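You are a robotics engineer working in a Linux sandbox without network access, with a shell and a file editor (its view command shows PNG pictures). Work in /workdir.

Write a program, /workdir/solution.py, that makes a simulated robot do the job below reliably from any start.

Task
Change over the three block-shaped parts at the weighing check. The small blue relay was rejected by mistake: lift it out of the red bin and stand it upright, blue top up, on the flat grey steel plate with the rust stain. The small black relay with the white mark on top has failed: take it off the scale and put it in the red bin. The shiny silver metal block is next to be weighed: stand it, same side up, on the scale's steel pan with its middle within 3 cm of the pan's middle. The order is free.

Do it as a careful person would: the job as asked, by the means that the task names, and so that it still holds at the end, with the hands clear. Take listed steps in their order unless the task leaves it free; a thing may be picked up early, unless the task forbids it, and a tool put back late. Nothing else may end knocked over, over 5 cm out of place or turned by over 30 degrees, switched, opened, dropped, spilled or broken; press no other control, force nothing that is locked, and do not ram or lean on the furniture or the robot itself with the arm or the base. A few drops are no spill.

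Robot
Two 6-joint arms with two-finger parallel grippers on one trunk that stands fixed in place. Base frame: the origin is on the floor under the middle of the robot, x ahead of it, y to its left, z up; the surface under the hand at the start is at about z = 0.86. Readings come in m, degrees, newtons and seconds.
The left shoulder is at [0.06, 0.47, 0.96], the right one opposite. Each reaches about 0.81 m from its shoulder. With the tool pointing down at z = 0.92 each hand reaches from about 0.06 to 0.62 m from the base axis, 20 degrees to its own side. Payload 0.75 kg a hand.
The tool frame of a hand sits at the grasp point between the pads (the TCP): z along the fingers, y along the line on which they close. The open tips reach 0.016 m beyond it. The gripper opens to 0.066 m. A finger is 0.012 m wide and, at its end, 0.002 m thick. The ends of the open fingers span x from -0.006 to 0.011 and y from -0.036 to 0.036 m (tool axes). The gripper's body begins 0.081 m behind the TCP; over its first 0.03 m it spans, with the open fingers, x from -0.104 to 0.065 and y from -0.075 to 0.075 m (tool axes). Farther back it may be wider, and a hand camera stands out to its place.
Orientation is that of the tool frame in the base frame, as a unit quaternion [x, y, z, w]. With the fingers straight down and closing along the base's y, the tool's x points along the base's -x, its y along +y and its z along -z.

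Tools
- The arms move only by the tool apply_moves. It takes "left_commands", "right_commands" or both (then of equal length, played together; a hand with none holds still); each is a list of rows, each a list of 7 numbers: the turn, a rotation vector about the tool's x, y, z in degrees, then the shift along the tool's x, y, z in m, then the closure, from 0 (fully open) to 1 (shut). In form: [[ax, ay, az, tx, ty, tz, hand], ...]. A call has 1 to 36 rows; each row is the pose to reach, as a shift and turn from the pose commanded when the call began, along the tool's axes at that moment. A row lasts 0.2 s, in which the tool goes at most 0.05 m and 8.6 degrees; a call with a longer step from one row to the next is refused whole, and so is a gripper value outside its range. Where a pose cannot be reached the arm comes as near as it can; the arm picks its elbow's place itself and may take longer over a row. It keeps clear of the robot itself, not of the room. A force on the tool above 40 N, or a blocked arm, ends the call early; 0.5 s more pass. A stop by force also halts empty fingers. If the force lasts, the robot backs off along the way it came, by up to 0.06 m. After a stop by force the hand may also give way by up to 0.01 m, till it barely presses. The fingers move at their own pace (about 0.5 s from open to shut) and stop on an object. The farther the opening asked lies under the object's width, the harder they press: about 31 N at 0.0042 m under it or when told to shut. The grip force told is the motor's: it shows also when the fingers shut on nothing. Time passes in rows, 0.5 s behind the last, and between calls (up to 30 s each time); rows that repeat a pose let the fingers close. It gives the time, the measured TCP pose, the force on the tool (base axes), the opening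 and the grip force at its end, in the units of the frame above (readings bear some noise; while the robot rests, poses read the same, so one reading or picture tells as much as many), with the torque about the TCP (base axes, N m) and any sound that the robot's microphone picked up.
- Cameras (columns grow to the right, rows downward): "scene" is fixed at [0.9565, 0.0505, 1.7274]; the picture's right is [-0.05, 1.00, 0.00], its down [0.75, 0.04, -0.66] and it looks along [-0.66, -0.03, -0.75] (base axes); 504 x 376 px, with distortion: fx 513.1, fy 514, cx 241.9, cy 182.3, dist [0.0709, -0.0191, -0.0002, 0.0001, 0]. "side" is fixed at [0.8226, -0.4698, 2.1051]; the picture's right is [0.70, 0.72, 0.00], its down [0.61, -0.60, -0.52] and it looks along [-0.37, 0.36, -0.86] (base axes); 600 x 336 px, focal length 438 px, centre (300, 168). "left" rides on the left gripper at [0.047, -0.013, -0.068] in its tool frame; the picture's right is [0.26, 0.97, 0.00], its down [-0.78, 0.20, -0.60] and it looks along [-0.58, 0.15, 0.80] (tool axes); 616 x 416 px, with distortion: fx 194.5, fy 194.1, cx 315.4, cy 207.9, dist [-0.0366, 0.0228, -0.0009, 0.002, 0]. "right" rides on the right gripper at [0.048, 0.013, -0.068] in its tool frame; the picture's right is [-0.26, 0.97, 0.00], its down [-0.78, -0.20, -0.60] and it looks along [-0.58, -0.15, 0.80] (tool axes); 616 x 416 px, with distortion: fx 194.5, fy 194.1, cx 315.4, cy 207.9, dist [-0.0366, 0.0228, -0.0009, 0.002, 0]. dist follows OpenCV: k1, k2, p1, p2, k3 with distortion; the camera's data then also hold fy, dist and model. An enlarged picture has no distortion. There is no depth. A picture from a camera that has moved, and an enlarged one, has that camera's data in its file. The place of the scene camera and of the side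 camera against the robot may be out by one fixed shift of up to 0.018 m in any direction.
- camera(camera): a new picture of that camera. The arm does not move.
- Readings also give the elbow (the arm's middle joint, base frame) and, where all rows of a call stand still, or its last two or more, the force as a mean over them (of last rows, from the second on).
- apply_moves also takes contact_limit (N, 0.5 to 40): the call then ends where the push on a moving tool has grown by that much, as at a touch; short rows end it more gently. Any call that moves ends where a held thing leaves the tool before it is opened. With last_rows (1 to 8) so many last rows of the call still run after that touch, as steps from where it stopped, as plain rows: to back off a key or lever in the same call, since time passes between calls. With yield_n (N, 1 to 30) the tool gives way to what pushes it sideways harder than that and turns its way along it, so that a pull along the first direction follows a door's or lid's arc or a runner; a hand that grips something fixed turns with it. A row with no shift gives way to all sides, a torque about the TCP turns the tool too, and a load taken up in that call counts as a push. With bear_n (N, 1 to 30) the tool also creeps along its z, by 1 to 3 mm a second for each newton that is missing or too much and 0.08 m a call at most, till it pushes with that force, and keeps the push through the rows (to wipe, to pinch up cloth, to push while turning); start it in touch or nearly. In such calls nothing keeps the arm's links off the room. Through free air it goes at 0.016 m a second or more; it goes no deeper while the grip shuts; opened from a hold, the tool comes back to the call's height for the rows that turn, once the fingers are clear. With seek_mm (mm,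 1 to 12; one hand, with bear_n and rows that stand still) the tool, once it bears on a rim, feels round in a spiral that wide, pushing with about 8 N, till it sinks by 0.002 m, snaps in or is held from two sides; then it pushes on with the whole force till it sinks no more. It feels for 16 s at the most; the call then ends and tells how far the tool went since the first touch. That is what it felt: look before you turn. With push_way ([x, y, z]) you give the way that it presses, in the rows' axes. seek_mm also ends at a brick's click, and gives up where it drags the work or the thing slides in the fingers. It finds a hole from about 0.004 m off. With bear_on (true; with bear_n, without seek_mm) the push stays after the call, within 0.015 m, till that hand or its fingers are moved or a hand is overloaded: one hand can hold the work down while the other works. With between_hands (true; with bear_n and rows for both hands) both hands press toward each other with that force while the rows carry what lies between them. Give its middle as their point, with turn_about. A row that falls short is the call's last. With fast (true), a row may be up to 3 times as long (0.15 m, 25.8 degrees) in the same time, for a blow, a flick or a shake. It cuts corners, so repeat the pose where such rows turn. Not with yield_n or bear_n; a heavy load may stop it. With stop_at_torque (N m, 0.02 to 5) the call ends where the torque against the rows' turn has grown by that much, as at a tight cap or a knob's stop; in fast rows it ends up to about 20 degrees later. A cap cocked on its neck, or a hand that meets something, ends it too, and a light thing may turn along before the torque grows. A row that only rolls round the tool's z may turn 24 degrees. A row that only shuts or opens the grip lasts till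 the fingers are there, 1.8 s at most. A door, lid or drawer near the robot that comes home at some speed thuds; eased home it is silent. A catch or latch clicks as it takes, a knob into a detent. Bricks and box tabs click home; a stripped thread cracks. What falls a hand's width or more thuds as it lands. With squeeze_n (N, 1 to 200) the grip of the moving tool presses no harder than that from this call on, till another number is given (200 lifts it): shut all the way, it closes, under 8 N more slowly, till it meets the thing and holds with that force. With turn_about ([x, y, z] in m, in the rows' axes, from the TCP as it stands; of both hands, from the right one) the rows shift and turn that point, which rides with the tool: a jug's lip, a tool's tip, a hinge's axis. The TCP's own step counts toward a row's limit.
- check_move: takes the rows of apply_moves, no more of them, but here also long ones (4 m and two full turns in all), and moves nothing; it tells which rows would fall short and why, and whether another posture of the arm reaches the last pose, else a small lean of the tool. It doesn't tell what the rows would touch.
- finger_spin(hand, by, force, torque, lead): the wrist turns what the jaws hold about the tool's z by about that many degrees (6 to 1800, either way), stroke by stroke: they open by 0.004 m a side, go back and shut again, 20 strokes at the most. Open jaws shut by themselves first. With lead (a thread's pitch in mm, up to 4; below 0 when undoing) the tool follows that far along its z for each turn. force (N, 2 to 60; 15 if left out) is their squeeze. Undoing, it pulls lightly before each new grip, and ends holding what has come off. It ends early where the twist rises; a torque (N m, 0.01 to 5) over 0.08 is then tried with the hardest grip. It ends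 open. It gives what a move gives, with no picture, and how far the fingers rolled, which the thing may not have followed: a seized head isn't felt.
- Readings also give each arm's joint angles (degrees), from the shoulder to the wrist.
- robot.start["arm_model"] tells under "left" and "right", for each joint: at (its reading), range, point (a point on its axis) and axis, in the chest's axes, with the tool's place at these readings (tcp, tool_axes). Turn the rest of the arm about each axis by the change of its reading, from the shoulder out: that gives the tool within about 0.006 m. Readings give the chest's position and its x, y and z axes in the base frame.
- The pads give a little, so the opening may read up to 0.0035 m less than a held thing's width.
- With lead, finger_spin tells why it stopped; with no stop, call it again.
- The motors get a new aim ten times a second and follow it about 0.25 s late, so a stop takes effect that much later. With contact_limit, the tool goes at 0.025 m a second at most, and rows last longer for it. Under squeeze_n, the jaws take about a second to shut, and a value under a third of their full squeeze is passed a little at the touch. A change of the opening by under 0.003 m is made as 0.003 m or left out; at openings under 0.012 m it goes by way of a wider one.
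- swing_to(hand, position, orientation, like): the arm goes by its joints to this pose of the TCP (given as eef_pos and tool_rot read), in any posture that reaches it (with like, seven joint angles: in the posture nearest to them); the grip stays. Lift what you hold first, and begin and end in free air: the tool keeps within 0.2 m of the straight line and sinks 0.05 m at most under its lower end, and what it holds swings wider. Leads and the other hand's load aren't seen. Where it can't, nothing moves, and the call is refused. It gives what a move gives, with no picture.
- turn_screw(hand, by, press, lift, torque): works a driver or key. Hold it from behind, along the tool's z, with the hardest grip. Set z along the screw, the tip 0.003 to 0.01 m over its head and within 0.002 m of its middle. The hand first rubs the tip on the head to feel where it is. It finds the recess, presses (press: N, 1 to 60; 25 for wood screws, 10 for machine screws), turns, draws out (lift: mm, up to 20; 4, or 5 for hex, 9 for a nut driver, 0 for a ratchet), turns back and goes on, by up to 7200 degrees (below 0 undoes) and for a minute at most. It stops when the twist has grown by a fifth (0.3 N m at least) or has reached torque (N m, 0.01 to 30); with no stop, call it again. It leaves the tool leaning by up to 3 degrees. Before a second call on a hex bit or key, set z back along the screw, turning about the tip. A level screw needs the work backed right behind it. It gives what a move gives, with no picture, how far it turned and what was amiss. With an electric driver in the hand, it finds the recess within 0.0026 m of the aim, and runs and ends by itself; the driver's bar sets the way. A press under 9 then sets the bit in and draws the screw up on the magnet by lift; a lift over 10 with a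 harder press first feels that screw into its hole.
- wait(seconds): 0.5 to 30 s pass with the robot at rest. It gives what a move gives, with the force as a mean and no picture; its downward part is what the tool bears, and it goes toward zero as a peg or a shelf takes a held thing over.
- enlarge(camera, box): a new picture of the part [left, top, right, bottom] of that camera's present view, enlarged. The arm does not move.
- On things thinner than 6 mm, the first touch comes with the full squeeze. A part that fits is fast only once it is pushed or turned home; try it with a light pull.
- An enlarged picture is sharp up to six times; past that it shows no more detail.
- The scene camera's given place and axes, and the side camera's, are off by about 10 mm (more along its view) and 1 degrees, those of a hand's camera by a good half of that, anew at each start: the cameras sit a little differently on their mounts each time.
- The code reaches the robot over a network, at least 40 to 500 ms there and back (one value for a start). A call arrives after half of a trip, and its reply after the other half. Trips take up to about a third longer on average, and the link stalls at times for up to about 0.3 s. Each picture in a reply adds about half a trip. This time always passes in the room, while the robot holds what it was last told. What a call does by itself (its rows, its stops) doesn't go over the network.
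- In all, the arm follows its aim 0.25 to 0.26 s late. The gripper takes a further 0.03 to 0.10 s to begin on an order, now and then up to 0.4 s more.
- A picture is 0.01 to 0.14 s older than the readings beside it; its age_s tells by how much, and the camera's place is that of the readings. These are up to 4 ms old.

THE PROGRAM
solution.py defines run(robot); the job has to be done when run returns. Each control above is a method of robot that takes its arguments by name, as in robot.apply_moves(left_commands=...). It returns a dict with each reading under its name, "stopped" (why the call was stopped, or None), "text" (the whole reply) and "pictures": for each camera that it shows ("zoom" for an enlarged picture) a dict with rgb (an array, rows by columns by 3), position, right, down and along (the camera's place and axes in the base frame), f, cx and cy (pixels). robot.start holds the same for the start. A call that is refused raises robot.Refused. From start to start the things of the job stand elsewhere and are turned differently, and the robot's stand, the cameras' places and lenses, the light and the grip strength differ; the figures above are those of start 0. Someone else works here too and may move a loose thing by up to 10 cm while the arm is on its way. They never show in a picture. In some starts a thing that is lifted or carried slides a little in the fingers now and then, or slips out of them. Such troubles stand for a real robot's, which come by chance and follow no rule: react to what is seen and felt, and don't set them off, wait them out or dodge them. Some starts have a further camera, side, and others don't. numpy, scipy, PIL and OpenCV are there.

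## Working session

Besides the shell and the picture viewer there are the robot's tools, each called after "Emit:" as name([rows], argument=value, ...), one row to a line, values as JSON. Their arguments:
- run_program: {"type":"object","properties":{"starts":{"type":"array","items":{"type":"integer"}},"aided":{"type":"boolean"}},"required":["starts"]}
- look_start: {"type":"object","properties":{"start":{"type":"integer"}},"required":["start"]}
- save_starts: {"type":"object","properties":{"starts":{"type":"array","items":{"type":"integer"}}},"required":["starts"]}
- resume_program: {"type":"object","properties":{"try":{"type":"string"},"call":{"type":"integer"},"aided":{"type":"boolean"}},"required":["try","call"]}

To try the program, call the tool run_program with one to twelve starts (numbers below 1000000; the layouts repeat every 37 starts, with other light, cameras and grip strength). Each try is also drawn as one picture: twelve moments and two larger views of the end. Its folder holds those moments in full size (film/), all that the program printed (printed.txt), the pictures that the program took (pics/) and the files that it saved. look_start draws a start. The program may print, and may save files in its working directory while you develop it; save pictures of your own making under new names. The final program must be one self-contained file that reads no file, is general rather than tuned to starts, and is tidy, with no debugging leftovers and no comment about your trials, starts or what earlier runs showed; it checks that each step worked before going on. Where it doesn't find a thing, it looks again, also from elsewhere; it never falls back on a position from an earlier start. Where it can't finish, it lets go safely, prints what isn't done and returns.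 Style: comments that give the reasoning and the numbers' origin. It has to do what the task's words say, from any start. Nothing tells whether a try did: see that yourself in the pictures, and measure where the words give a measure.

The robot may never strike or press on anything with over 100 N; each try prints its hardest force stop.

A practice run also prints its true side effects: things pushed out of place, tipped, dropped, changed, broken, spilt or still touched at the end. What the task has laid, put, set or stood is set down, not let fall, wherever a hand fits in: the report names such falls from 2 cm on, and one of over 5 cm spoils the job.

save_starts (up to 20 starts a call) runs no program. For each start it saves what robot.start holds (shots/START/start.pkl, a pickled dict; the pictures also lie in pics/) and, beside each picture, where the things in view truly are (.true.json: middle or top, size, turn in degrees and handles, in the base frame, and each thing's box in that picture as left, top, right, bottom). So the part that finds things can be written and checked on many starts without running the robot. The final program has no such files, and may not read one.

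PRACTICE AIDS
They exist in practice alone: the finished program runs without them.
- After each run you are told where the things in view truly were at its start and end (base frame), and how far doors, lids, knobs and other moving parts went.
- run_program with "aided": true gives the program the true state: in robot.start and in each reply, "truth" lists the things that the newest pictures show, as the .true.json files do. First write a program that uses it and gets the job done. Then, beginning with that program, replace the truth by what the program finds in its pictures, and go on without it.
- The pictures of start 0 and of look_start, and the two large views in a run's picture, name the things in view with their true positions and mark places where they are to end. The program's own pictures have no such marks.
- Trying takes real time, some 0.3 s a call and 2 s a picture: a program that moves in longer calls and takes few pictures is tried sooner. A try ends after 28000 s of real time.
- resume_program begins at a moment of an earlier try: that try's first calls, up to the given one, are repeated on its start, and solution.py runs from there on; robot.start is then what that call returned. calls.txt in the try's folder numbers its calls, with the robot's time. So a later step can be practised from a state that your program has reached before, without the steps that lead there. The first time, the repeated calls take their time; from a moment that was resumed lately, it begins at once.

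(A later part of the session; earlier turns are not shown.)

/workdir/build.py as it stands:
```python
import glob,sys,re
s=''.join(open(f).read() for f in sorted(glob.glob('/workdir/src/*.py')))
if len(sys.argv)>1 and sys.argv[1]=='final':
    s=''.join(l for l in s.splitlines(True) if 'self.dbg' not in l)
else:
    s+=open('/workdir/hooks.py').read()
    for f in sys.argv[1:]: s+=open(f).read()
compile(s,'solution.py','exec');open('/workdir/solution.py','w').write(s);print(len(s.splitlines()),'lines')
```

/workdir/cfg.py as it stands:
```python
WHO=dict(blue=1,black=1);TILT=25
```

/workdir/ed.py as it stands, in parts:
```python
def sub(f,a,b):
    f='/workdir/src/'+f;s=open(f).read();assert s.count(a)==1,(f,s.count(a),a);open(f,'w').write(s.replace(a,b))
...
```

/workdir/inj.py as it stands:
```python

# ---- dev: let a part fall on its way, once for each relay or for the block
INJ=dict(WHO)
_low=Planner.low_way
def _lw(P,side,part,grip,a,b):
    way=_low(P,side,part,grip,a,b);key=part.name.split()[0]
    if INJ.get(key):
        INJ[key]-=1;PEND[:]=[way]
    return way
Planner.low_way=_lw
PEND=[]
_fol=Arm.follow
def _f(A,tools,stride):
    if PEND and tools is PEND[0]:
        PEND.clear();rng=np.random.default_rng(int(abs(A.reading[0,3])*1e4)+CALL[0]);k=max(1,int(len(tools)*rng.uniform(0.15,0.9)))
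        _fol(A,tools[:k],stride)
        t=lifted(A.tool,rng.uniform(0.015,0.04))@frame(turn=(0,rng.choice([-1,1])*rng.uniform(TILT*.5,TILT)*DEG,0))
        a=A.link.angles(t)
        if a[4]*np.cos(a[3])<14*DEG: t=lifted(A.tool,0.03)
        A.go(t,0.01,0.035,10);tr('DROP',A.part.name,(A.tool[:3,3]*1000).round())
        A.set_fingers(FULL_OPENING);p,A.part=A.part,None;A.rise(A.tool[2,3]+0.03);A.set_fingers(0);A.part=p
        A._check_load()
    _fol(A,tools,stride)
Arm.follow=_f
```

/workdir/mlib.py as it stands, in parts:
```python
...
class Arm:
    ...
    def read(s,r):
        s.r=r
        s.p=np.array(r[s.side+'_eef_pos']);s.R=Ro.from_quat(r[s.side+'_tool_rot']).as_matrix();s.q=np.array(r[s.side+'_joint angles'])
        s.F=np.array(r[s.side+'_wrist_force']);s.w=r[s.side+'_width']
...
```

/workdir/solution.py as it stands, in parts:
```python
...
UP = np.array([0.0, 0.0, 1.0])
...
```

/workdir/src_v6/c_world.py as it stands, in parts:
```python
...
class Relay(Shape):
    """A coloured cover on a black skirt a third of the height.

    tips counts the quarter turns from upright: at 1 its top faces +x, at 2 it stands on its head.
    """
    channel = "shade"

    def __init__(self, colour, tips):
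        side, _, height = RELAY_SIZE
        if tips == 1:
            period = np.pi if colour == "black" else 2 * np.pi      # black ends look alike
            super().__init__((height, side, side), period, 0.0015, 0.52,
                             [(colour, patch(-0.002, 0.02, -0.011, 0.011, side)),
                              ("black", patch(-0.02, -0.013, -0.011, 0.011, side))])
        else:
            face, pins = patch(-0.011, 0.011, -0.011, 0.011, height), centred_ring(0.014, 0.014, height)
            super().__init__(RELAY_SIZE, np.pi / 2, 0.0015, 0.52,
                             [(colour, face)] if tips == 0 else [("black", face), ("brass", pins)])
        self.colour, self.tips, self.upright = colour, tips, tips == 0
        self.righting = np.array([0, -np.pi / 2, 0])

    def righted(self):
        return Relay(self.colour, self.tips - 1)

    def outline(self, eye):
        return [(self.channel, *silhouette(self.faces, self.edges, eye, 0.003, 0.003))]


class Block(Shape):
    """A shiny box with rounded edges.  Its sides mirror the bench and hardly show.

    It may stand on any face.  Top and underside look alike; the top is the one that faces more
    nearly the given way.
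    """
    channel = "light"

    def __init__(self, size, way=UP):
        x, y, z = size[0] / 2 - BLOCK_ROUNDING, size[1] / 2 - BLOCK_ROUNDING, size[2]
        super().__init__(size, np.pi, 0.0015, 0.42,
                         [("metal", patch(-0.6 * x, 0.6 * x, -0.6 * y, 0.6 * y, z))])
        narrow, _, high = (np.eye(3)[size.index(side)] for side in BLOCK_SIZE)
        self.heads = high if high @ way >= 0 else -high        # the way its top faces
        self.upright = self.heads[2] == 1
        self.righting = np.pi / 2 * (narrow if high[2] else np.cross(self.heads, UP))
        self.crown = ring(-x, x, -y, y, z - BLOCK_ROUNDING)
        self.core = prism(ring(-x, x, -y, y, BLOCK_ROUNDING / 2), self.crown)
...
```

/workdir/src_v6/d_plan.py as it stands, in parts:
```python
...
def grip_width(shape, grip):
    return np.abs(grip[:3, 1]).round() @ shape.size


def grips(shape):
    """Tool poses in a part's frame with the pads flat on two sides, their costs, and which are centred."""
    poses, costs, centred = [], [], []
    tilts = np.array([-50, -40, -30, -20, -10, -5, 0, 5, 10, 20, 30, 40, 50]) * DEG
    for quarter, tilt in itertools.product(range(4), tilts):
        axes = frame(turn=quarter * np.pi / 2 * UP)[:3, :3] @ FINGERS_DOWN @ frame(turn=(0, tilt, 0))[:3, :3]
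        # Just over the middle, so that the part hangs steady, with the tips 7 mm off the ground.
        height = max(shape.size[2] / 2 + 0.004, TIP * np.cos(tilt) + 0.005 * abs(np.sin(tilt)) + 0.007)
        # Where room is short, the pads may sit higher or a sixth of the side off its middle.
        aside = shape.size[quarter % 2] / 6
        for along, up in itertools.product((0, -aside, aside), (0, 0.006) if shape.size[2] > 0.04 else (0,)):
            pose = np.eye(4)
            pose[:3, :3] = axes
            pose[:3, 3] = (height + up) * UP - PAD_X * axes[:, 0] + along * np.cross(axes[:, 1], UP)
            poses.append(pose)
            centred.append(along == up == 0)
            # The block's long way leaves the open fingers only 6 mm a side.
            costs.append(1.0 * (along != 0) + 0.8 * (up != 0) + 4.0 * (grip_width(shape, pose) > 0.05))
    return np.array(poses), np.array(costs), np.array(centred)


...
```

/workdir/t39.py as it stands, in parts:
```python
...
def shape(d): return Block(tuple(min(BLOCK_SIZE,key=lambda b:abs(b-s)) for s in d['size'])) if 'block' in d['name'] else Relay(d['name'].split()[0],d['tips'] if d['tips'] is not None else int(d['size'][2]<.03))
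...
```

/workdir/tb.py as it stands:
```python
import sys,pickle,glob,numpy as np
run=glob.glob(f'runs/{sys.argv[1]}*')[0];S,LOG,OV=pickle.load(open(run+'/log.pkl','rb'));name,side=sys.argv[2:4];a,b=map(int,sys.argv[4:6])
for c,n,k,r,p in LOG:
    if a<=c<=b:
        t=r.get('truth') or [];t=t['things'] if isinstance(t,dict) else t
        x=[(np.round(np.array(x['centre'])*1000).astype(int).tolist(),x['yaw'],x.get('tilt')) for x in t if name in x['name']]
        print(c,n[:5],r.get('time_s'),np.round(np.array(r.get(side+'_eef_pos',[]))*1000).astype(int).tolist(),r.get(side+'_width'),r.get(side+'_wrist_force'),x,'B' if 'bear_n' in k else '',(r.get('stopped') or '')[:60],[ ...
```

```bash
cd /workdir && grep -vE 'settle|afresh' runs/036_start411/trace.txt | cut -c1-170 | sed -n 10,200p
```

```text
  8 TAKE blue relay left (451,200,0) z864 w27 tilt5 h27 yaw-90 cost[4.3, 103.5, 6.1]
 16   refresh blue relay left True m0.83 c1.00 s1.00 (450,201,0) z864
 20   refresh blue relay left True m0.79 c1.00 s0.87 (451,200,0) z864
 21   fingers 0 -> 26.7 33.5
 21 DELIVER blue relay left (array([297., 352., 870.]), -90, np.float64(0.0))
 28 DROP blue relay [ 378.  269. 1071.]
 29 SOUND ['heard: thud']
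 31   fingers 0 -> 0.0 25.1
 31 MISHAP the blue relay has slipped out
 33 MISHAP the left arm was stopped: out of reach
 33 FIND ['blue relay']
 40  locate blue relay True (513,207,-4) z864 LYING1 [(0.21, (51, 21)), (0.21, (51, 21)), (0.21, (51, 21)), (0.11, (53, 19)), (0.1, (53, 19)), (0.03, (54, 21)), (0.02, (5
 40 TAKE silver block right (239,181,-15) z860 w42 tilt-40 h29 yaw75 cost[20.2, 103.5, 6.2]
 48   refresh silver block right True m0.80 c1.00 s0.84 (239,182,-15) z860
 53   refresh silver block right True m0.75 c1.00 s0.93 (239,182,-15) z860
 60   fingers 0 -> 40.9 33.3
 60   GAUGE True 0.0409 [42. 54. 46.] 0 [0. 0. 1.]
 60 DELIVER silver block right (array([ 443., -110.,  910.]), 105, np.float64(3.7))
 75   touch [14.1, 0.1] dz 0.3 Fz [3.2, 7.0, 7.6]
 79   refresh silver block right True m0.83 c1.00 s0.78 (443,-108,13) z910
 79 TAKE blue relay left (512,207,-4) z864 LYING1 w46 tilt5 h23 yaw-94 cost[16.7, 103.6]
 89  locate blue relay True (512,204,-4) z864 LYING1 [(0.31, (51, 20))]
 89   refresh blue relay left True m0.87 c1.00 s1.00 (512,204,-4) z864 LYING1
 95   refresh blue relay left True m0.85 c1.00 s0.89 (513,204,-4) z864 LYING1
 97   fingers 0 -> 44.9 32.9
 97 DELIVER blue relay left (array([289., 180., 860.]), 90, np.float64(8.4))
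106   refresh steel plate left False m0.34 c1.00 s0.62 (298,352,-92) z860
108  RECONSIDER steel plate [-0.01, 0.44, 0.12] (298,352,-92) z860
111   touch [13.8, 0.0] dz 0.7 Fz [6.4, 9.3, 10.5]
115   refresh blue relay left False m0.42 c0.00 s1.00 (290,175,180) z860 LYING1
115 MISHAP the blue relay is not standing where it was set down
115 FIND ['blue relay']
124  locate blue relay False (290,175,180) z860 LYING1 [(-0.28, (25, 0)), (-0.28, (25, -1)), (-0.29, (25, -2)), (-0.29, (25, -1))]
124 FIND ['blue relay']
125 SOUND ['heard: thud']
130  locate blue relay True (443,187,56) z864 LYING1 [(0.28, (45, 19)), (0.28, (44, 19)), (0.01, (22, -2)), (-0.03, (44, 19)), (-0.17, (28, 1))]
130 TAKE blue relay left (443,187,56) z864 LYING1 w27 tilt-10 h24 yaw-124 cost[19.7, 103.6] [ 10.   0. -20.]
138  locate blue relay False (443,187,56) z864 LYING1 []
138   refresh blue relay left True m0.00 c0.00 s1.00 (494,186,58) z864 LYING1
138 MISHAP the blue relay is not as planned for
138 TAKE blue relay left (494,186,58) z864 LYING1 w27 tilt-5 h24 yaw-122 cost[17.2, 103.6] [ -0.  -0. -20.]
146   refresh blue relay left True m0.86 c1.00 s1.00 (515,187,58) z864 LYING1
146 MISHAP the blue relay is not as planned for
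146 TAKE black relay right (387,-68,-18) z910 w27 tilt-20 h28 yaw-18 cost[17.3, 13.8]
156   refresh black relay right True m0.86 c1.00 s1.00 (386,-68,-18) z910
160   refresh black relay right True m0.64 c1.00 s0.97 (387,-68,-18) z910
161   fingers 0 -> 26.9 32.9
161 DELIVER black relay right (array([339.,   0., 910.]), 0, np.float64(13.7))
166 DROP black relay [ 376.  -51. 1021.]
167 SOUND ['heard: thud']
169   fingers 0 -> 0.0 25.1
169 MISHAP the black relay has slipped out
172 FIND ['black relay']
178  locate black relay False (367,-45,-11) z860 [(-0.11, (21, 14)), (-0.11, (21, 15))]
178 FIND ['black relay']
184  locate black relay False (367,-45,-11) z860 [(-0.05, (28, 0)), (-0.06, (28, -1))]
184 FIND ['black relay']
190  locate black relay True (362,294,-89) z860 LYING1 [(0.27, (36, 28)), (0.27, (36, 30)), (0.19, (36, 28)), (0.18, (36, 28)), (0.03, (36, 28)), (0.03, (37, 30)), (0.01,
190 TAKE blue relay left (515,187,58) z864 LYING1 w27 tilt0 h23 yaw-122 cost[18.4, 107.0] [-10.   0. -20.]
199   refresh blue relay left True m0.87 c1.00 s1.00 (515,187,58) z864 LYING1
203   refresh blue relay left True m0.86 c1.00 s0.99 (515,187,58) z864 LYING1
204   fingers 0 -> 27.3 32.9
204 DELIVER blue relay left (array([314., 180., 860.]), 0, np.float64(8.7))
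219   touch [17.8, 0.0] dz -3.0 Fz [4.8, 13.2, 9.5]
223   refresh blue relay left True m0.84 c1.00 s1.00 (312,180,178) z860 LYING1
223 TAKE blue relay left (312,180,178) z860 LYING1 w27 tilt40 h21 yaw-182 cost[5.2, 10.9]
236   refresh blue relay left True m0.76 c1.00 s1.00 (311,180,178) z860 LYING1
240   refresh blue relay left True m0.78 c1.00 s1.00 (311,180,179) z860 LYING1
241   fingers 0 -> 26.9 32.7
241 DELIVER blue relay left (array([300., 392., 870.]), -60, np.float64(1.7))
251   touch [12.9, 0.1] dz 1.2 Fz [7.2, 3.3, 17.8]
255   refresh blue relay left True m0.60 c1.00 s0.95 (301,392,-59) z870
255 TAKE black relay left (362,294,-89) z860 LYING1 w27 tilt-20 h25 yaw-89 cost[8.8]
263  locate black relay True (364,293,-86) z860 LYING1 [(0.24, (36, 28)), (0.24, (36, 28)), (0.18, (36, 30)), (0.17, (36, 30))]
263   refresh black relay left True m0.78 c0.87 s1.00 (364,293,-86) z860 LYING1
267 MISHAP the left arm has met something
267 TAKE black relay left (364,293,-86) z860 LYING1 w27 tilt30 h22 yaw94 cost[9.7]
281   refresh black relay left True m0.69 c0.75 s1.00 (364,293,-86) z860 LYING1
284 MISHAP the left arm has met something
284 TAKE black relay left (364,293,-86) z860 LYING1 w27 tilt-40 h24 yaw-86 cost[14.3]
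298   refresh black relay left True m0.67 c0.95 s1.00 (364,293,-86) z860 LYING1
301 MISHAP the left arm has met something
301 TAKE black relay left (364,293,-86) z860 LYING1 w46 tilt-20 h25 yaw4 cost[13.0] [10.  0. 20.]
312   refresh black relay left True m0.69 c0.76 s1.00 (364,293,-86) z860 LYING1
316   refresh black relay left True m0.71 c0.79 s0.90 (364,293,-87) z860 LYING1
317   fingers 0 -> 51.7 32.8
318 MISHAP the fingers missed the black relay
318 FIND ['black relay']
329  locate black relay True (362,291,-83) z860 LYING1 [(0.09, (36, 28)), (0.05, (36, 30)), (0.05, (36, 30)), (0.03, (37, 30)), (0.02, (37, 30)), (-0.06, (37, 30)), (-0.0
329 TAKE black relay left (362,291,-83) z860 LYING1 w46 tilt-20 h25 yaw7 cost[12.8] [10.  0. 20.]
337  locate black relay True (364,291,-87) z860 LYING1 [(0.13, (36, 28)), (0.09, (36, 28)), (0.08, (36, 28))]
337   refresh black relay left True m0.66 c0.77 s1.00 (364,291,-87) z860 LYING1
342   refresh black relay left True m0.72 c0.78 s0.90 (364,291,-88) z860 LYING1
343   fingers 0 -> 51.8 33.2
344 MISHAP the fingers missed the black relay
344 FIND ['black relay']
355  locate black relay True (361,292,-88) z860 LYING1 [(0.14, (36, 28)), (0.14, (36, 28)), (0.1, (37, 30)), (0.08, (37, 30)), (0.07, (36, 28)), (0.06, (36, 28)), (0.04, 
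355 TAKE black relay left (361,292,-88) z860 LYING1 w46 tilt-20 h25 yaw2 cost[11.1]
363  locate black relay True (362,291,-87) z860 LYING1 [(0.13, (36, 28)), (0.13, (36, 28)), (0.08, (36, 28))]
363   refresh black relay left True m0.66 c0.77 s1.00 (362,291,-87) z860 LYING1
367   refresh black relay left True m0.66 c0.81 s0.92 (363,291,-89) z860 LYING1
368   fingers 0 -> 45.1 32.9
368 DELIVER black relay left (array([314., 180., 860.]), 0, np.float64(4.9))
382   touch [16.8, -0.0] dz -1.6 Fz [6.1, 12.0, 11.5]
386   refresh black relay left True m0.68 c0.76 s1.00 (317,179,-90) z860 LYING1
386 TAKE black relay left (317,179,-90) z860 LYING1 w46 tilt0 h23 yaw0 cost[2.0]
396   refresh black relay left True m0.80 c0.76 s1.00 (317,179,-90) z860 LYING1
400   refresh black relay left True m0.61 c0.81 s0.90 (317,179,-90) z860 LYING1
401   fingers 0 -> 44.9 32.4
401 DELIVER black relay left (array([462., 188., 864.]), -90, np.float64(0.8))
414   touch [11.6, -0.0] dz 3.1 Fz [5.4, 9.7, 7.7]
418   refresh black relay left True m0.85 c0.75 s1.00 (467,186,-180) z864 LYING1
427 CONFIRM True [np.float64(0.03), np.float64(0.11), np.float64(0.01), np.float64(0.05)]
427 END cpu 140 sim 679.1 red b(492,198,-0) z860 scale(443,-112,-1) z860 steel(299,351,-92) z860 blue (301,391,-59) z870 black(466,187,180) z864 LYING1 silve(442,-109,13)
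427 offsets [-1.1  0.5 -1.   2.   0.4  4.1] [-1.1  0.1 -0.5  0.7  2.5  2. ]
```

View /workdir/runs/036_start411/film.png

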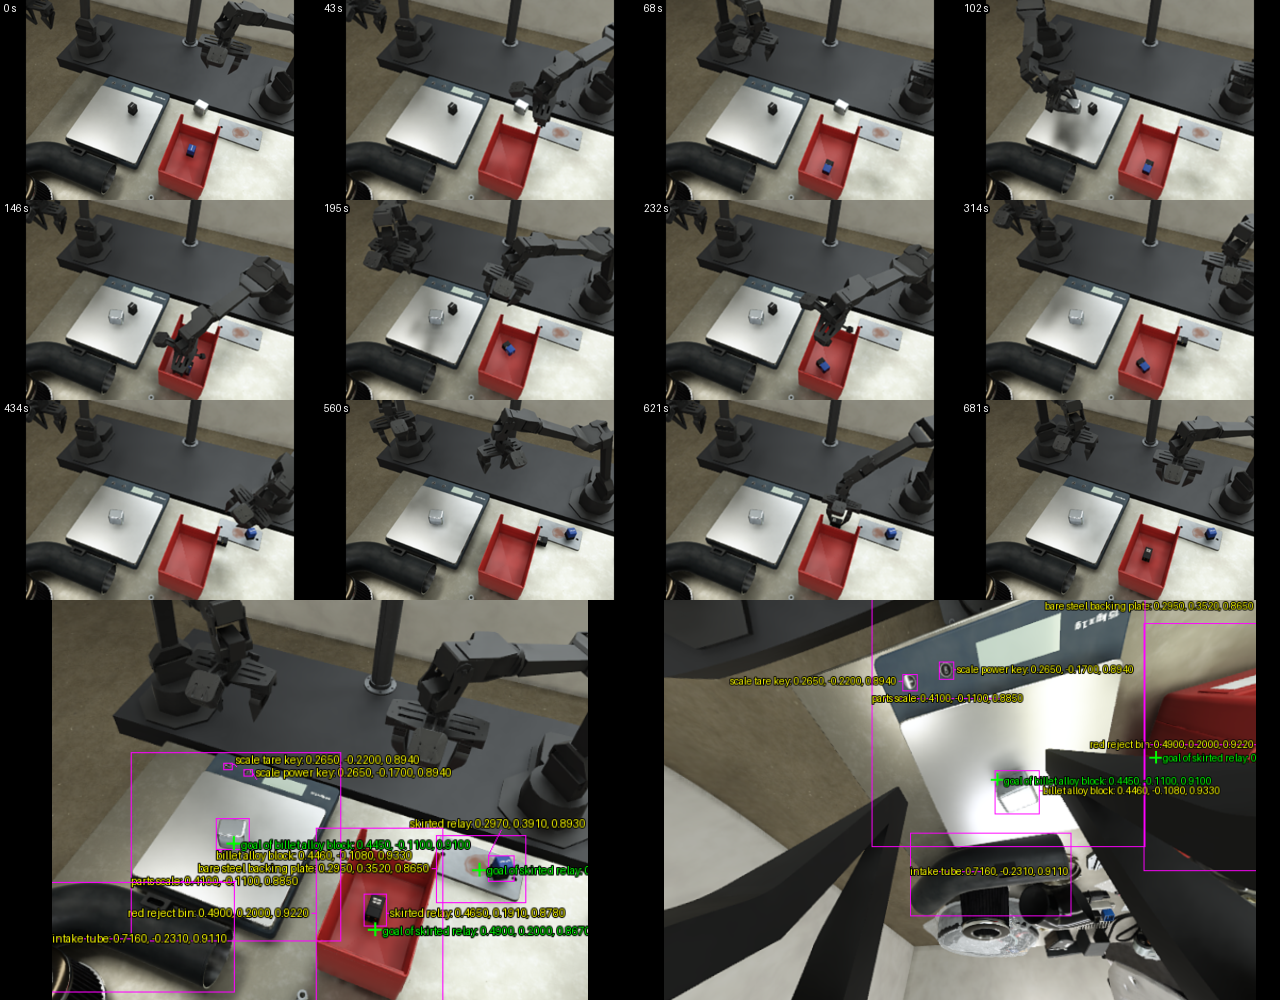

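```bash
cd /workdir && ls runs/035_start379 && cat runs/035_start379/printed.txt | head; grep -l 'silver block has slipped out' runs/*/trace.txt | tr '\n' ' '; echo; ls runs | wc -l
```

```text
calls.txt
film
film.png
log.pkl
pics
printed.txt
solution.py
trace.txt
Planning anew: the silver block has slid down by 21 mm.
Planning anew: the silver block has slipped out.
The silver block has fallen. Its top and underside look alike, so which is which is judged by how far it rolled, and may be wrong.
runs/010_start43/trace.txt runs/017_start40/trace.txt runs/020_start111/trace.txt runs/020_start113/trace.txt runs/020_start115/trace.txt runs/020_start120/trace.txt runs/021_start111/trace.txt runs/021_start113/trace.txt runs/021_start115/trace.txt runs/021_start121/trace.txt runs/022_start118/trace.txt runs/022_start123/trace.txt runs/023_start118/trace.txt runs/024_start114/trace.txt runs/024_start118/trace.txt runs/024_start121/trace.txt runs/024_start123/trace.txt runs/025_start114/trace.txt runs/025_start121/trace.txt runs/026_start114/trace.txt runs/026_start118/trace.txt runs/026_start43/trace.txt runs/031_start263/trace.txt runs/035_start379/trace.txt 
133
```

```bash
cd /workdir && python3 tb.py 036_start411 relay left 94 126 | cut -c1-190; python3 tb.py 035_start379 billet right 148 166 | cut -c1-190; grep -vE 'settle|afresh' runs/035_start379/trace.txt | cut -c1-170 | sed -n '/TAKE silver/,$p'
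```

```text
94 apply 142.7 [511, 201, 883] 0.0659 [4.7, -2.4, -4.0] [([512, 207, 878], 176.0, 91), ([387, -67, 933], -105.0, 0)]   
95 camer None [] None None [([512, 207, 878], 176.0, 91), ([387, -67, 933], -105.0, 0)]   
96 apply 144.0 [513, 200, 886] 0.0659 [7.6, -4.7, -3.6] [([512, 207, 878], 176.0, 91), ([387, -67, 933], -105.0, 0)]   
97 apply 145.8 [515, 200, 888] 0.0449 [3.2, -3.5, 0.1] [([515, 207, 879], -126.0, 90), ([387, -67, 933], -105.0, 0)]   
98 apply 148.2 [516, 199, 911] 0.0449 [-2.4, 0.5, -9.2] [([516, 207, 902], 166.0, 90), ([387, -67, 933], -105.0, 0)]   
99 apply 149.3 [515, 201, 928] 0.0449 [-2.8, 1.0, -9.2] [([515, 209, 918], -75.0, 90), ([387, -67, 933], -105.0, 0)]   
100 camer None [] None None [([515, 209, 919], -68.0, 90), ([387, -67, 933], -105.0, 0)]   
101 apply 152.0 [464, 197, 971] 0.0449 [21.4, -12.5, 3.3] [([458, 203, 961], -31.0, 89), ([387, -67, 933], -105.0, 0)]   
102 apply 154.3 [407, 194, 996] 0.0449 [16.2, -12.1, 3.8] [([398, 193, 986], -12.0, 91), ([387, -67, 933], -105.0, 0)]   
103 apply 156.6 [348, 190, 991] 0.0449 [13.5, -10.7, 2.9] [([341, 182, 982], -7.0, 93), ([387, -67, 933], -105.0, 0)]   
104 apply 158.9 [289, 189, 920] 0.0442 [11.2, -10.1, -0.3] [([289, 176, 911], -47.0, 91), ([387, -67, 933], -105.0, 0)]   
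105 apply 160.0 [288, 189, 905] 0.0442 [1.9, -1.5, 6.4] [([289, 176, 895], -54.0, 90), ([387, -67, 933], -105.0, 0)]   
106 camer None [] None None [([289, 175, 895], -54.0, 90), ([387, -67, 933], -105.0, 0)]   
107 camer None [] None None [([289, 176, 895], -55.0, 90), ([387, -67, 933], -105.0, 0)]   
108 camer None [] None None [([289, 176, 895], -56.0, 90), ([387, -67, 933], -105.0, 0)]   
109 apply 162.1 [290, 189, 897] 0.0442 [2.1, -2.6, 6.4] [([290, 175, 888], -53.0, 90), ([387, -67, 933], -105.0, 0)]   
110 apply 165.8 [290, 188, 884] 0.0442 [0.1, -0.2, 9.3] [([291, 175, 874], -58.0, 90), ([387, -67, 933], -105.0, 0)] B  
111 apply 169.4 [290, 188, 884] 0.0442 [0.2, -0.8, 10.5] [([291, 175, 874], -59.0, 90), ([387, -67, 933], -105.0, 0)] B  
112 apply 170.8 [290, 188, 884] 0.0659 [-0.2, 0.1, 8.9] [([301, 174, 874], -102.0, 90), ([387, -67, 933], -105.0, 0)]   
113 apply 172.1 [288, 190, 920] 0.0659 [-0.7, 0.7, -10.4] [([299, 177, 910], -86.0, 90), ([387, -67, 933], -105.0, 0)]   
114 apply 173.1 [291, 187, 949] 0.0659 [-0.5, -0.3, -9.7] [([302, 174, 939], -62.0, 91), ([387, -67, 933], -105.0, 0)]   
115 camer None [] None None [([302, 174, 939], -62.0, 91), ([387, -67, 933], -105.0, 0)]   
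116 apply 175.6 [291, 187, 993] 0.0659 [-0.4, 0.6, -8.7] [([303, 175, 983], -65.0, 91), ([387, -67, 933], -105.0, 0)]   
117 apply 176.9 [291, 186, 1037] 0.0659 [-0.2, 1.2, -9.3] [([303, 174, 1028], -59.0, 91), ([387, -67, 933], -105.0, 0)]   
118 apply 179.7 [305, 198, 1095] 0.0659 [-10.9, 9.5, -10.2] [([303, 181, 1085], -3.0, 92), ([387, -67, 933], -105.0, 0)]   
119 apply 181.3 [312, 204, 1130] 0.0659 [-10.3, 10.7, -13.0] [([303, 191, 1119], -24.0, 92), ([387, -67, 933], -105.0, 0)]   
120 apply 183.6 [312, 204, 1130] 0.0659 [-7.6, 7.8, -8.3] [([302, 191, 1118], -56.0, 95), ([387, -67, 933], -105.0, 0)]   
121 camer None [] None None [([302, 191, 1118], -58.0, 96), ([387, -67, 933], -105.0, 0)]   
122 camer None [] None None [([302, 191, 1118], -60.0, 96), ([387, -67, 933], -105.0, 0)]   
123 camer None [] None None [([302, 191, 1118], -62.0, 96), ([387, -67, 933], -105.0, 0)]   
124 camer None [] None None [([302, 191, 1118], -64.0, 97), ([387, -67, 933], -105.0, 0)]   
125 apply 193.3 [313, 204, 1130] 0.0659 [-4.5, 3.6, -4.5] [([440, 188, 878], -33.0, 91), ([387, -67, 933], -105.0, 0)]   ['heard: thud']
126 apply 195.1 [421, 123, 1126] 0.0659 [-11.2, 9.8, -7.8] [([440, 188, 878], -33.0, 91), ([387, -67, 933], -105.0, 0)]   
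148 apply 204.2 [293, 59, 900] 0.0659 [2.1, 4.4, 7.0] [([291, 59, 883], 178.0, 0)]   
149 apply 204.9 [294, 59, 890] 0.0659 [1.5, 1.5, 5.3] [([291, 59, 883], 178.0, 0)]   
150 camer None [] None None [([291, 59, 883], 178.0, 0)]   
151 apply 206.1 [294, 60, 893] 0.0659 [-11.2, -20.9, -0.9] [([291, 59, 883], 178.0, 0)]   
152 apply 207.2 [294, 61, 894] 0.0409 [-5.3, -11.6, 0.5] [([292, 59, 883], 178.0, 0)]   
153 apply 208.7 [292, 59, 906] 0.0409 [0.2, -0.9, -11.5] [([290, 57, 895], 178.0, 1)]   
154 apply 209.9 [293, 60, 945] 0.0418 [0.2, -1.4, -10.1] [([292, 59, 929], 178.0, 0)]   
155 camer None [] None None [([293, 59, 902], 179.0, 12)]   
156 apply 211.2 [294, 61, 955] 0.0 [-3.5, -8.1, -4.1] [([305, 92, 883], 159.0, 0)]  stopped in row 1 (right hand): the held thing left the tool; 
157 apply 212.6 [293, 62, 1012] 0.0 [-1.6, -2.1, -9.9] [([305, 92, 883], 159.0, 0)]   
158 apply 213.6 [292, 61, 1027] 0.0 [-12.4, -25.0, -10.0] [([305, 92, 883], 159.0, 0)]   
159 apply 215.0 [292, 61, 1027] 0.066 [-6.0, -12.8, -3.9] [([305, 92, 883], 159.0, 0)]   
160 apply 216.0 [291, 60, 1045] 0.066 [-13.2, -25.5, -11.6] [([305, 92, 883], 159.0, 0)]   
161 apply 218.6 [302, -79, 1102] 0.066 [12.5, 20.0, 10.1] [([305, 92, 883], 159.0, 0)]   
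162 apply 220.2 [306, -150, 1134] 0.066 [11.6, 14.4, 8.8] [([305, 92, 883], 159.0, 0)]   
163 apply 222.2 [306, -150, 1134] 0.066 [10.3, 13.9, 6.2] [([305, 92, 883], 159.0, 0)]   
164 camer None [] None None [([305, 92, 883], 159.0, 0)]   
165 camer None [] None None [([305, 92, 883], 159.0, 0)]   
166 camer None [] None None [([305, 92, 883], 159.0, 0)]   
106 TAKE silver block left (321,122,11) z860 w54 tilt-10 h27 yaw11 cost[8.3]
115   refresh silver block left True m0.63 c1.00 s1.00 (321,122,11) z860
119   refresh silver block left True m0.79 c1.00 s0.84 (321,122,11) z860
120   fingers 0 -> 54.1 29.4
120   GAUGE True 0.0541 [42. 54. 46.] 0 [0. 0. 1.]
120 DELIVER silver block left (array([290.,  60., 860.]), -30, np.float64(4.3))
122 MISHAP the silver block has slid down by 21 mm
122 DELIVER silver block left (array([290.,  60., 860.]), 0, np.float64(4.3))
130   touch [18.0, -0.0] dz -0.3 Fz [3.9, 13.1, 4.7]
134   refresh silver block left True m0.66 c1.00 s1.00 (292,57,-3) z860
134 TAKE silver block right (292,57,-3) z860 w42 tilt-20 h28 yaw87 cost[0.7]
145   refresh silver block right True m0.65 c1.00 s1.00 (292,57,-3) z860
150   refresh silver block right True m0.69 c1.00 s0.92 (291,57,-3) z860
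152   fingers 0 -> 40.9 30.4
152   GAUGE True 0.0409 [42. 54. 46.] 0 [0. 0. 1.]
152 DELIVER silver block right (array([ 445., -163.,  910.]), 60, np.float64(0.0))
156 STOPPED stopped in row 1 (right hand): the held thing left the tool; the commanded pose is now the measured one | time_s: 211.2 left_eef_pos: [0.3028, 0.4295, 1.1487]
156 MISHAP the silver block has slipped out
159 FIND ['silver block']
167  locate silver block True (305,91,-22) z860 [(0.15, (31, 9)), (0.15, (30, 9)), (0.14, (31, 9)), (0.06, (31, 9)), (0.05, (30, 9)), (0.03, (26, -13)), (-0.0, (28, -13))
167 TAKE silver block left (305,91,-22) z860 [42. 54. 46.]?6 w42 tilt30 h26 yaw-112 cost[6.0]
175   refresh silver block left True m0.62 c1.00 s1.00 (305,90,-22) z860 [42. 54. 46.]?6
179   refresh silver block left True m0.71 c1.00 s0.96 (305,90,-22) z860 [42. 54. 46.]?6
180   fingers 0 -> 40.9 29.9
180   GAUGE True 0.0409 [42. 54. 46.] 2 [0. 0. 1.]
180 DELIVER silver block left (array([291., 180., 860.]), -120, np.float64(7.6))
190   touch [16.3, 0.0] dz -0.7 Fz [3.5, 5.9, 5.5]
194   refresh silver block left True m0.64 c1.00 s1.00 (291,177,-30) z860 [42. 54. 46.]?2
194 TAKE silver block left (291,177,-30) z860 [42. 54. 46.]?2 w54 tilt-5 h27 yaw-30 cost[11.2]
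203   refresh silver block left True m0.68 c1.00 s1.00 (292,175,-31) z860 [42. 54. 46.]?2
207   refresh silver block left True m0.66 c1.00 s0.83 (293,175,-30) z860 [42. 54. 46.]?2
208   fingers 0 -> 54.2 29.8
208   GAUGE True 0.0542 [42. 54. 46.] 0 [0. 0. 1.]
208 DELIVER silver block left (array([290.,  60., 860.]), -30, np.float64(4.2))
217   touch [18.7, 0.0] dz -2.0 Fz [4.1, 6.8, 6.6]
221   refresh silver block left True m0.71 c1.00 s1.00 (295,59,-32) z860
221 TAKE silver block right (295,59,-32) z860 w42 tilt-10 h27 yaw58 cost[0.7]
233   refresh silver block right True m0.65 c1.00 s1.00 (295,59,-31) z860
237   refresh silver block right True m0.69 c1.00 s0.92 (295,59,-31) z860
239   fingers 0 -> 40.9 30.2
239   GAUGE True 0.0409 [42. 54. 46.] 0 [0. 0. 1.]
239 DELIVER silver block right (array([ 444., -163.,  910.]), 30, np.float64(0.0))
251   touch [19.3, 0.1] dz -3.3 Fz [4.7, 15.9, 17.5]
255   refresh silver block right True m0.76 c1.00 s1.00 (446,-161,-60) z910
262 CONFIRM True [np.float64(0.02), np.float64(0.06), np.float64(0.11), np.float64(0.07)]
262 END cpu 46 sim 355.1 red b(489,148,0) z860 scale(445,-162,0) z860 steel(298,311,6) z860 blue (296,306,-15) z870 black(459,136,90) z864 silve(446,-161,-60) z910
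262 offsets [ 0.1 -0.  -0.5 -1.3  0.6  0.9] [ 1.3 -0.6  1.1 -3.4 -1.2  3.2]
```

```bash
cd /workdir && cat > e22.py <<'E'
from ed import *
sub('src/d_plan.py','''            # The block's long way leaves the open fingers only 6 mm a side.
            costs.append(1.0 * (along != 0) + 0.8 * (up != 0) + 4.0 * (grip_width(shape, pose) > 0.05))
''','''            lengthwise = grip_width(shape, pose) == shape.size.max()
            costs.append(1.0 * (along != 0) + 0.8 * (up != 0) + shape.lengthwise_cost * lengthwise)
''')
sub('src/c_world.py','''    channel = "shade"

    def __init__(self, colour, tips):''','''    channel = "shade"
    lengthwise_cost = 15.0      # for a grip from end to end: the pins may catch on a finger

    def __init__(self, colour, tips):''')
sub('src/c_world.py','''    channel = "light"

    def __init__(self, size, way=UP):''','''    channel = "light"
    lengthwise_cost = 4.0       # for a grip from end to end: the open fingers have only 6 mm a side

    def __init__(self, size, way=UP):''')
E
cat ed.py; python3 e22.py && python3 build.py final && grep -n 'dbg\|truth\|open(' solution.py; python3 -m pyflakes solution.py 2>&1 | head
```

```text
def sub(f,a,b):
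    f='/workdir/src/'+f;s=open(f).read();assert s.count(a)==1,(f,s.count(a),a);open(f,'w').write(s.replace(a,b))
def between(f,a,b,new):
    f='/workdir/src/'+f;s=open(f).read();assert s.count(a)==1,(f,s.count(a),a);i=s.index(a);j=s.index(b,i) if b else len(s);open(f,'w').write(s[:i]+new+s[j:])
python3.13: No module named pyflakesTraceback (most recent call last):
  File "/workdir/e22.py", line 2, in <module>
    sub('src/d_plan.py','''            # The block's long way leaves the open fingers only 6 mm a side.
    ~~~^^^^^^^^^^^^^^^^^^^^^^^^^^^^^^^^^^^^^^^^^^^^^^^^^^^^^^^^^^^^^^^^^^^^^^^^^^^^^^^^^^^^^^^^^^^^^^^^
                costs.append(1.0 * (along != 0) + 0.8 * (up != 0) + 4.0 * (grip_width(shape, pose) > 0.05))
                ^^^^^^^^^^^^^^^^^^^^^^^^^^^^^^^^^^^^^^^^^^^^^^^^^^^^^^^^^^^^^^^^^^^^^^^^^^^^^^^^^^^^^^^^^^^
    ''','''            lengthwise = grip_width(shape, pose) == shape.size.max()
    ^^^^^^^^^^^^^^^^^^^^^^^^^^^^^^^^^^^^^^^^^^^^^^^^^^^^^^^^^^^^^^^^^^^^^^^^^^^
                costs.append(1.0 * (along != 0) + 0.8 * (up != 0) + shape.lengthwise_cost * lengthwise)
                ^^^^^^^^^^^^^^^^^^^^^^^^^^^^^^^^^^^^^^^^^^^^^^^^^^^^^^^^^^^^^^^^^^^^^^^^^^^^^^^^^^^^^^^
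    ''')
    ^^^^
  File "/workdir/ed.py", line 2, in sub
    f='/workdir/src/'+f;s=open(f).read();assert s.count(a)==1,(f,s.count(a),a);open(f,'w').write(s.replace(a,b))
                          ~~~~^^^
FileNotFoundError: [Errno 2] No such file or directory: '/workdir/src/src/d_plan.py'
```

```bash
cd /workdir && sed -i "s#'src/#'#" e22.py && python3 e22.py && python3 build.py final && grep -n 'dbg\|truth\|open(' solution.py; python3 - <<'E'
import ast,re
s=open('/workdir/solution.py').read();t=ast.parse(s)
names=[n.name for n in ast.walk(t) if isinstance(n,(ast.FunctionDef,ast.ClassDef))]
names+=[x.id for n in ast.walk(t) if isinstance(n,ast.Assign) for tt in n.targets for x in ast.walk(tt) if isinstance(x,ast.Name) and x.id.isupper()]
names+=[x.attr for x in ast.walk(t) if isinstance(x,ast.Attribute) and isinstance(x.ctx,ast.Store)]
for n in sorted(set(names)):
    if len(re.findall(r'\b'+n+r'\b',s))<2: print('unused',n)
print(max(map(len,s.split('\n'))))
E
python3 build.py cfg.py inj.py
```

```text
1819 lines
115
1912 lines
```

Emit:
run_program(starts=[411,446,451], aided=true)

```text
start 411: the program ran to its end; ended at 384 s after 255 calls; force stops 0; side effects: none; picture: runs/037_start411/film.png
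truly, at the start (base frame, m): skirted relay middle [0.45, 0.2, 0.887], turned -90.0 degrees; bare steel backing plate middle [0.295, 0.352, 0.865], turned 89.0 degrees; skirted relay middle [0.387, -0.067, 0.933], turned -105.0 degrees; red reject bin middle [0.49, 0.2, 0.922], turned -90.0 degrees; billet alloy block middle [0.239, 0.18, 0.883], turned 167.0 degrees; parts scale pan top [0.445, -0.11, 0.91], turned -180.0 degrees; scale tare key middle [0.265, -0.22, 0.894], slid to -0.0 (shut 0.0, open 0.002); scale power key middle [0.265, -0.17, 0.894], slid to -0.0 (shut 0.0, open 0.002); parts scale middle [0.41, -0.11, 0.885], turned -180.0 degrees
truly, at the end (base frame, m): skirted relay middle [0.3, 0.354, 0.893], turned -150.0 degrees; bare steel backing plate middle [0.295, 0.352, 0.865], turned 89.0 degrees; skirted relay middle [0.463, 0.189, 0.878], turned -90.0 degrees; red reject bin middle [0.49, 0.2, 0.922], turned -90.0 degrees; billet alloy block middle [0.444, -0.109, 0.933], turned 138.0 degrees; parts scale pan top [0.445, -0.11, 0.91], turned -180.0 degrees; scale power key middle [0.265, -0.17, 0.894], slid to -0.0 (shut 0.0, open 0.002); scale tare key middle [0.265, -0.22, 0.894], slid to -0.0 (shut 0.0, open 0.002); parts scale middle [0.41, -0.11, 0.885], turned -180.0 degrees; intake tube middle [0.716, -0.231, 0.911], turned -90.0 degrees
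truly, parts that move: scale tare key slides from 0 (shut) to 2 (open) mm: -0 at the start, -0 to -0 on the way, -0 at the end; scale power key slides from 0 (shut) to 2 (open) mm: -0 at the start, -0 to -0 on the way, -0 at the end
Planning anew: the blue relay has slipped out.
Planning anew: the black relay has slipped out.

start 446: the program ran to its end; ended at 560 s after 301 calls; force stops 0; side effects: relay tipped; relay was dropped, not set down; picture: runs/037_start446/film.png
truly, at the start (base frame, m): skirted relay middle [0.45, 0.15, 0.887], turned -90.0 degrees; bare steel backing plate middle [0.305, 0.296, 0.865], turned -172.0 degrees; skirted relay middle [0.37, -0.115, 0.933], turned -20.0 degrees; red reject bin middle [0.49, 0.15, 0.922], turned -90.0 degrees; billet alloy block middle [0.291, 0.073, 0.883], turned -92.0 degrees; parts scale pan top [0.445, -0.16, 0.91], turned -180.0 degrees; scale tare key middle [0.265, -0.27, 0.894], slid to -0.0 (shut 0.0, open 0.002); scale power key middle [0.265, -0.22, 0.894], slid to -0.0 (shut 0.0, open 0.002); parts scale middle [0.41, -0.16, 0.885], turned -180.0 degrees
truly, at the end (base frame, m): skirted relay middle [0.418, 0.106, 0.878], turned 175.0 degrees; bare steel backing plate middle [0.305, 0.296, 0.865], turned -172.0 degrees; skirted relay middle [0.489, 0.156, 0.878], turned 91.0 degrees; red reject bin middle [0.49, 0.15, 0.922], turned -90.0 degrees; billet alloy block middle [0.452, -0.158, 0.933], turned -59.0 degrees; parts scale pan top [0.445, -0.16, 0.91], turned -180.0 degrees; scale power key middle [0.265, -0.22, 0.894], slid to -0.0 (shut 0.0, open 0.002); parts scale middle [0.41, -0.16, 0.885], turned -180.0 degrees; scale tare key middle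 [0.265, -0.27, 0.894], slid to -0.0 (shut 0.0, open 0.002)
truly, parts that move: scale tare key slides from 0 (shut) to 2 (open) mm: -0 at the start, -0 to -0 on the way, -0 at the end; scale power key slides from 0 (shut) to 2 (open) mm: -0 at the start, -0 to -0 on the way, -0 at the end; degreaser spray bottle trigger turns from 0 (shut) to 20 (open) degrees: -0 at the start, -0 to -0 on the way, -0 at the end
Planning anew: the blue relay has slipped out.
Planning anew: the silver block is not where it was.
Planning anew: the black relay has slipped out.
Planning anew: the fingers missed the black relay.
Not done: the blue relay is not in its place.

start 451: the program ran to its end; ended at 390 s after 256 calls; force stops 0; side effects: none; picture: runs/037_start451/film.png
truly, at the start (base frame, m): skirted relay middle [0.45, 0.15, 0.887], turned -90.0 degrees; bare steel backing plate middle [0.284, 0.314, 0.865], turned 6.0 degrees; skirted relay middle [0.326, -0.169, 0.933], turned -133.0 degrees; red reject bin middle [0.49, 0.15, 0.922], turned -90.0 degrees; billet alloy block middle [0.31, 0.112, 0.883], turned -18.0 degrees; parts scale pan top [0.445, -0.16, 0.91], turned -180.0 degrees; scale tare key middle [0.265, -0.27, 0.894], slid to -0.0 (shut 0.0, open 0.002); scale power key middle [0.265, -0.22, 0.894], slid to -0.0 (shut 0.0, open 0.002); parts scale middle [0.41, -0.16, 0.885], turned -180.0 degrees
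truly, at the end (base frame, m): skirted relay middle [0.283, 0.313, 0.893], turned -135.0 degrees; bare steel backing plate middle [0.284, 0.314, 0.865], turned 6.0 degrees; skirted relay middle [0.461, 0.14, 0.878], turned -90.0 degrees; red reject bin middle [0.49, 0.15, 0.922], turned -90.0 degrees; billet alloy block middle [0.443, -0.162, 0.933], turned -29.0 degrees; parts scale pan top [0.445, -0.16, 0.91], turned 180.0 degrees; scale power key middle [0.265, -0.22, 0.894], slid to -0.0 (shut 0.0, open 0.002); parts scale middle [0.41, -0.16, 0.885], turned 180.0 degrees; scale tare key middle [0.265, -0.27, 0.894], slid to -0.0 (shut 0.0, open 0.002); intake tube middle [0.716, -0.281, 0.911], turned -90.0 degrees
truly, parts that move: scale tare key slides from 0 (shut) to 2 (open) mm: -0 at the start, -0 to -0 on the way, -0 at the end; scale power key slides from 0 (shut) to 2 (open) mm: -0 at the start, -0 to -0 on the way, -0 at the end
Planning anew: the blue relay has slipped out.
Planning anew: the black relay has slipped out.
Planning anew: the fingers missed the blue relay.
Planning anew: the black relay is not as planned for.
```

```bash
cd /workdir && python3 build.py final && grep -c 'dbg\|hook' solution.py; cp solution.py final_v1.py
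```

```text
1819 lines
0
```

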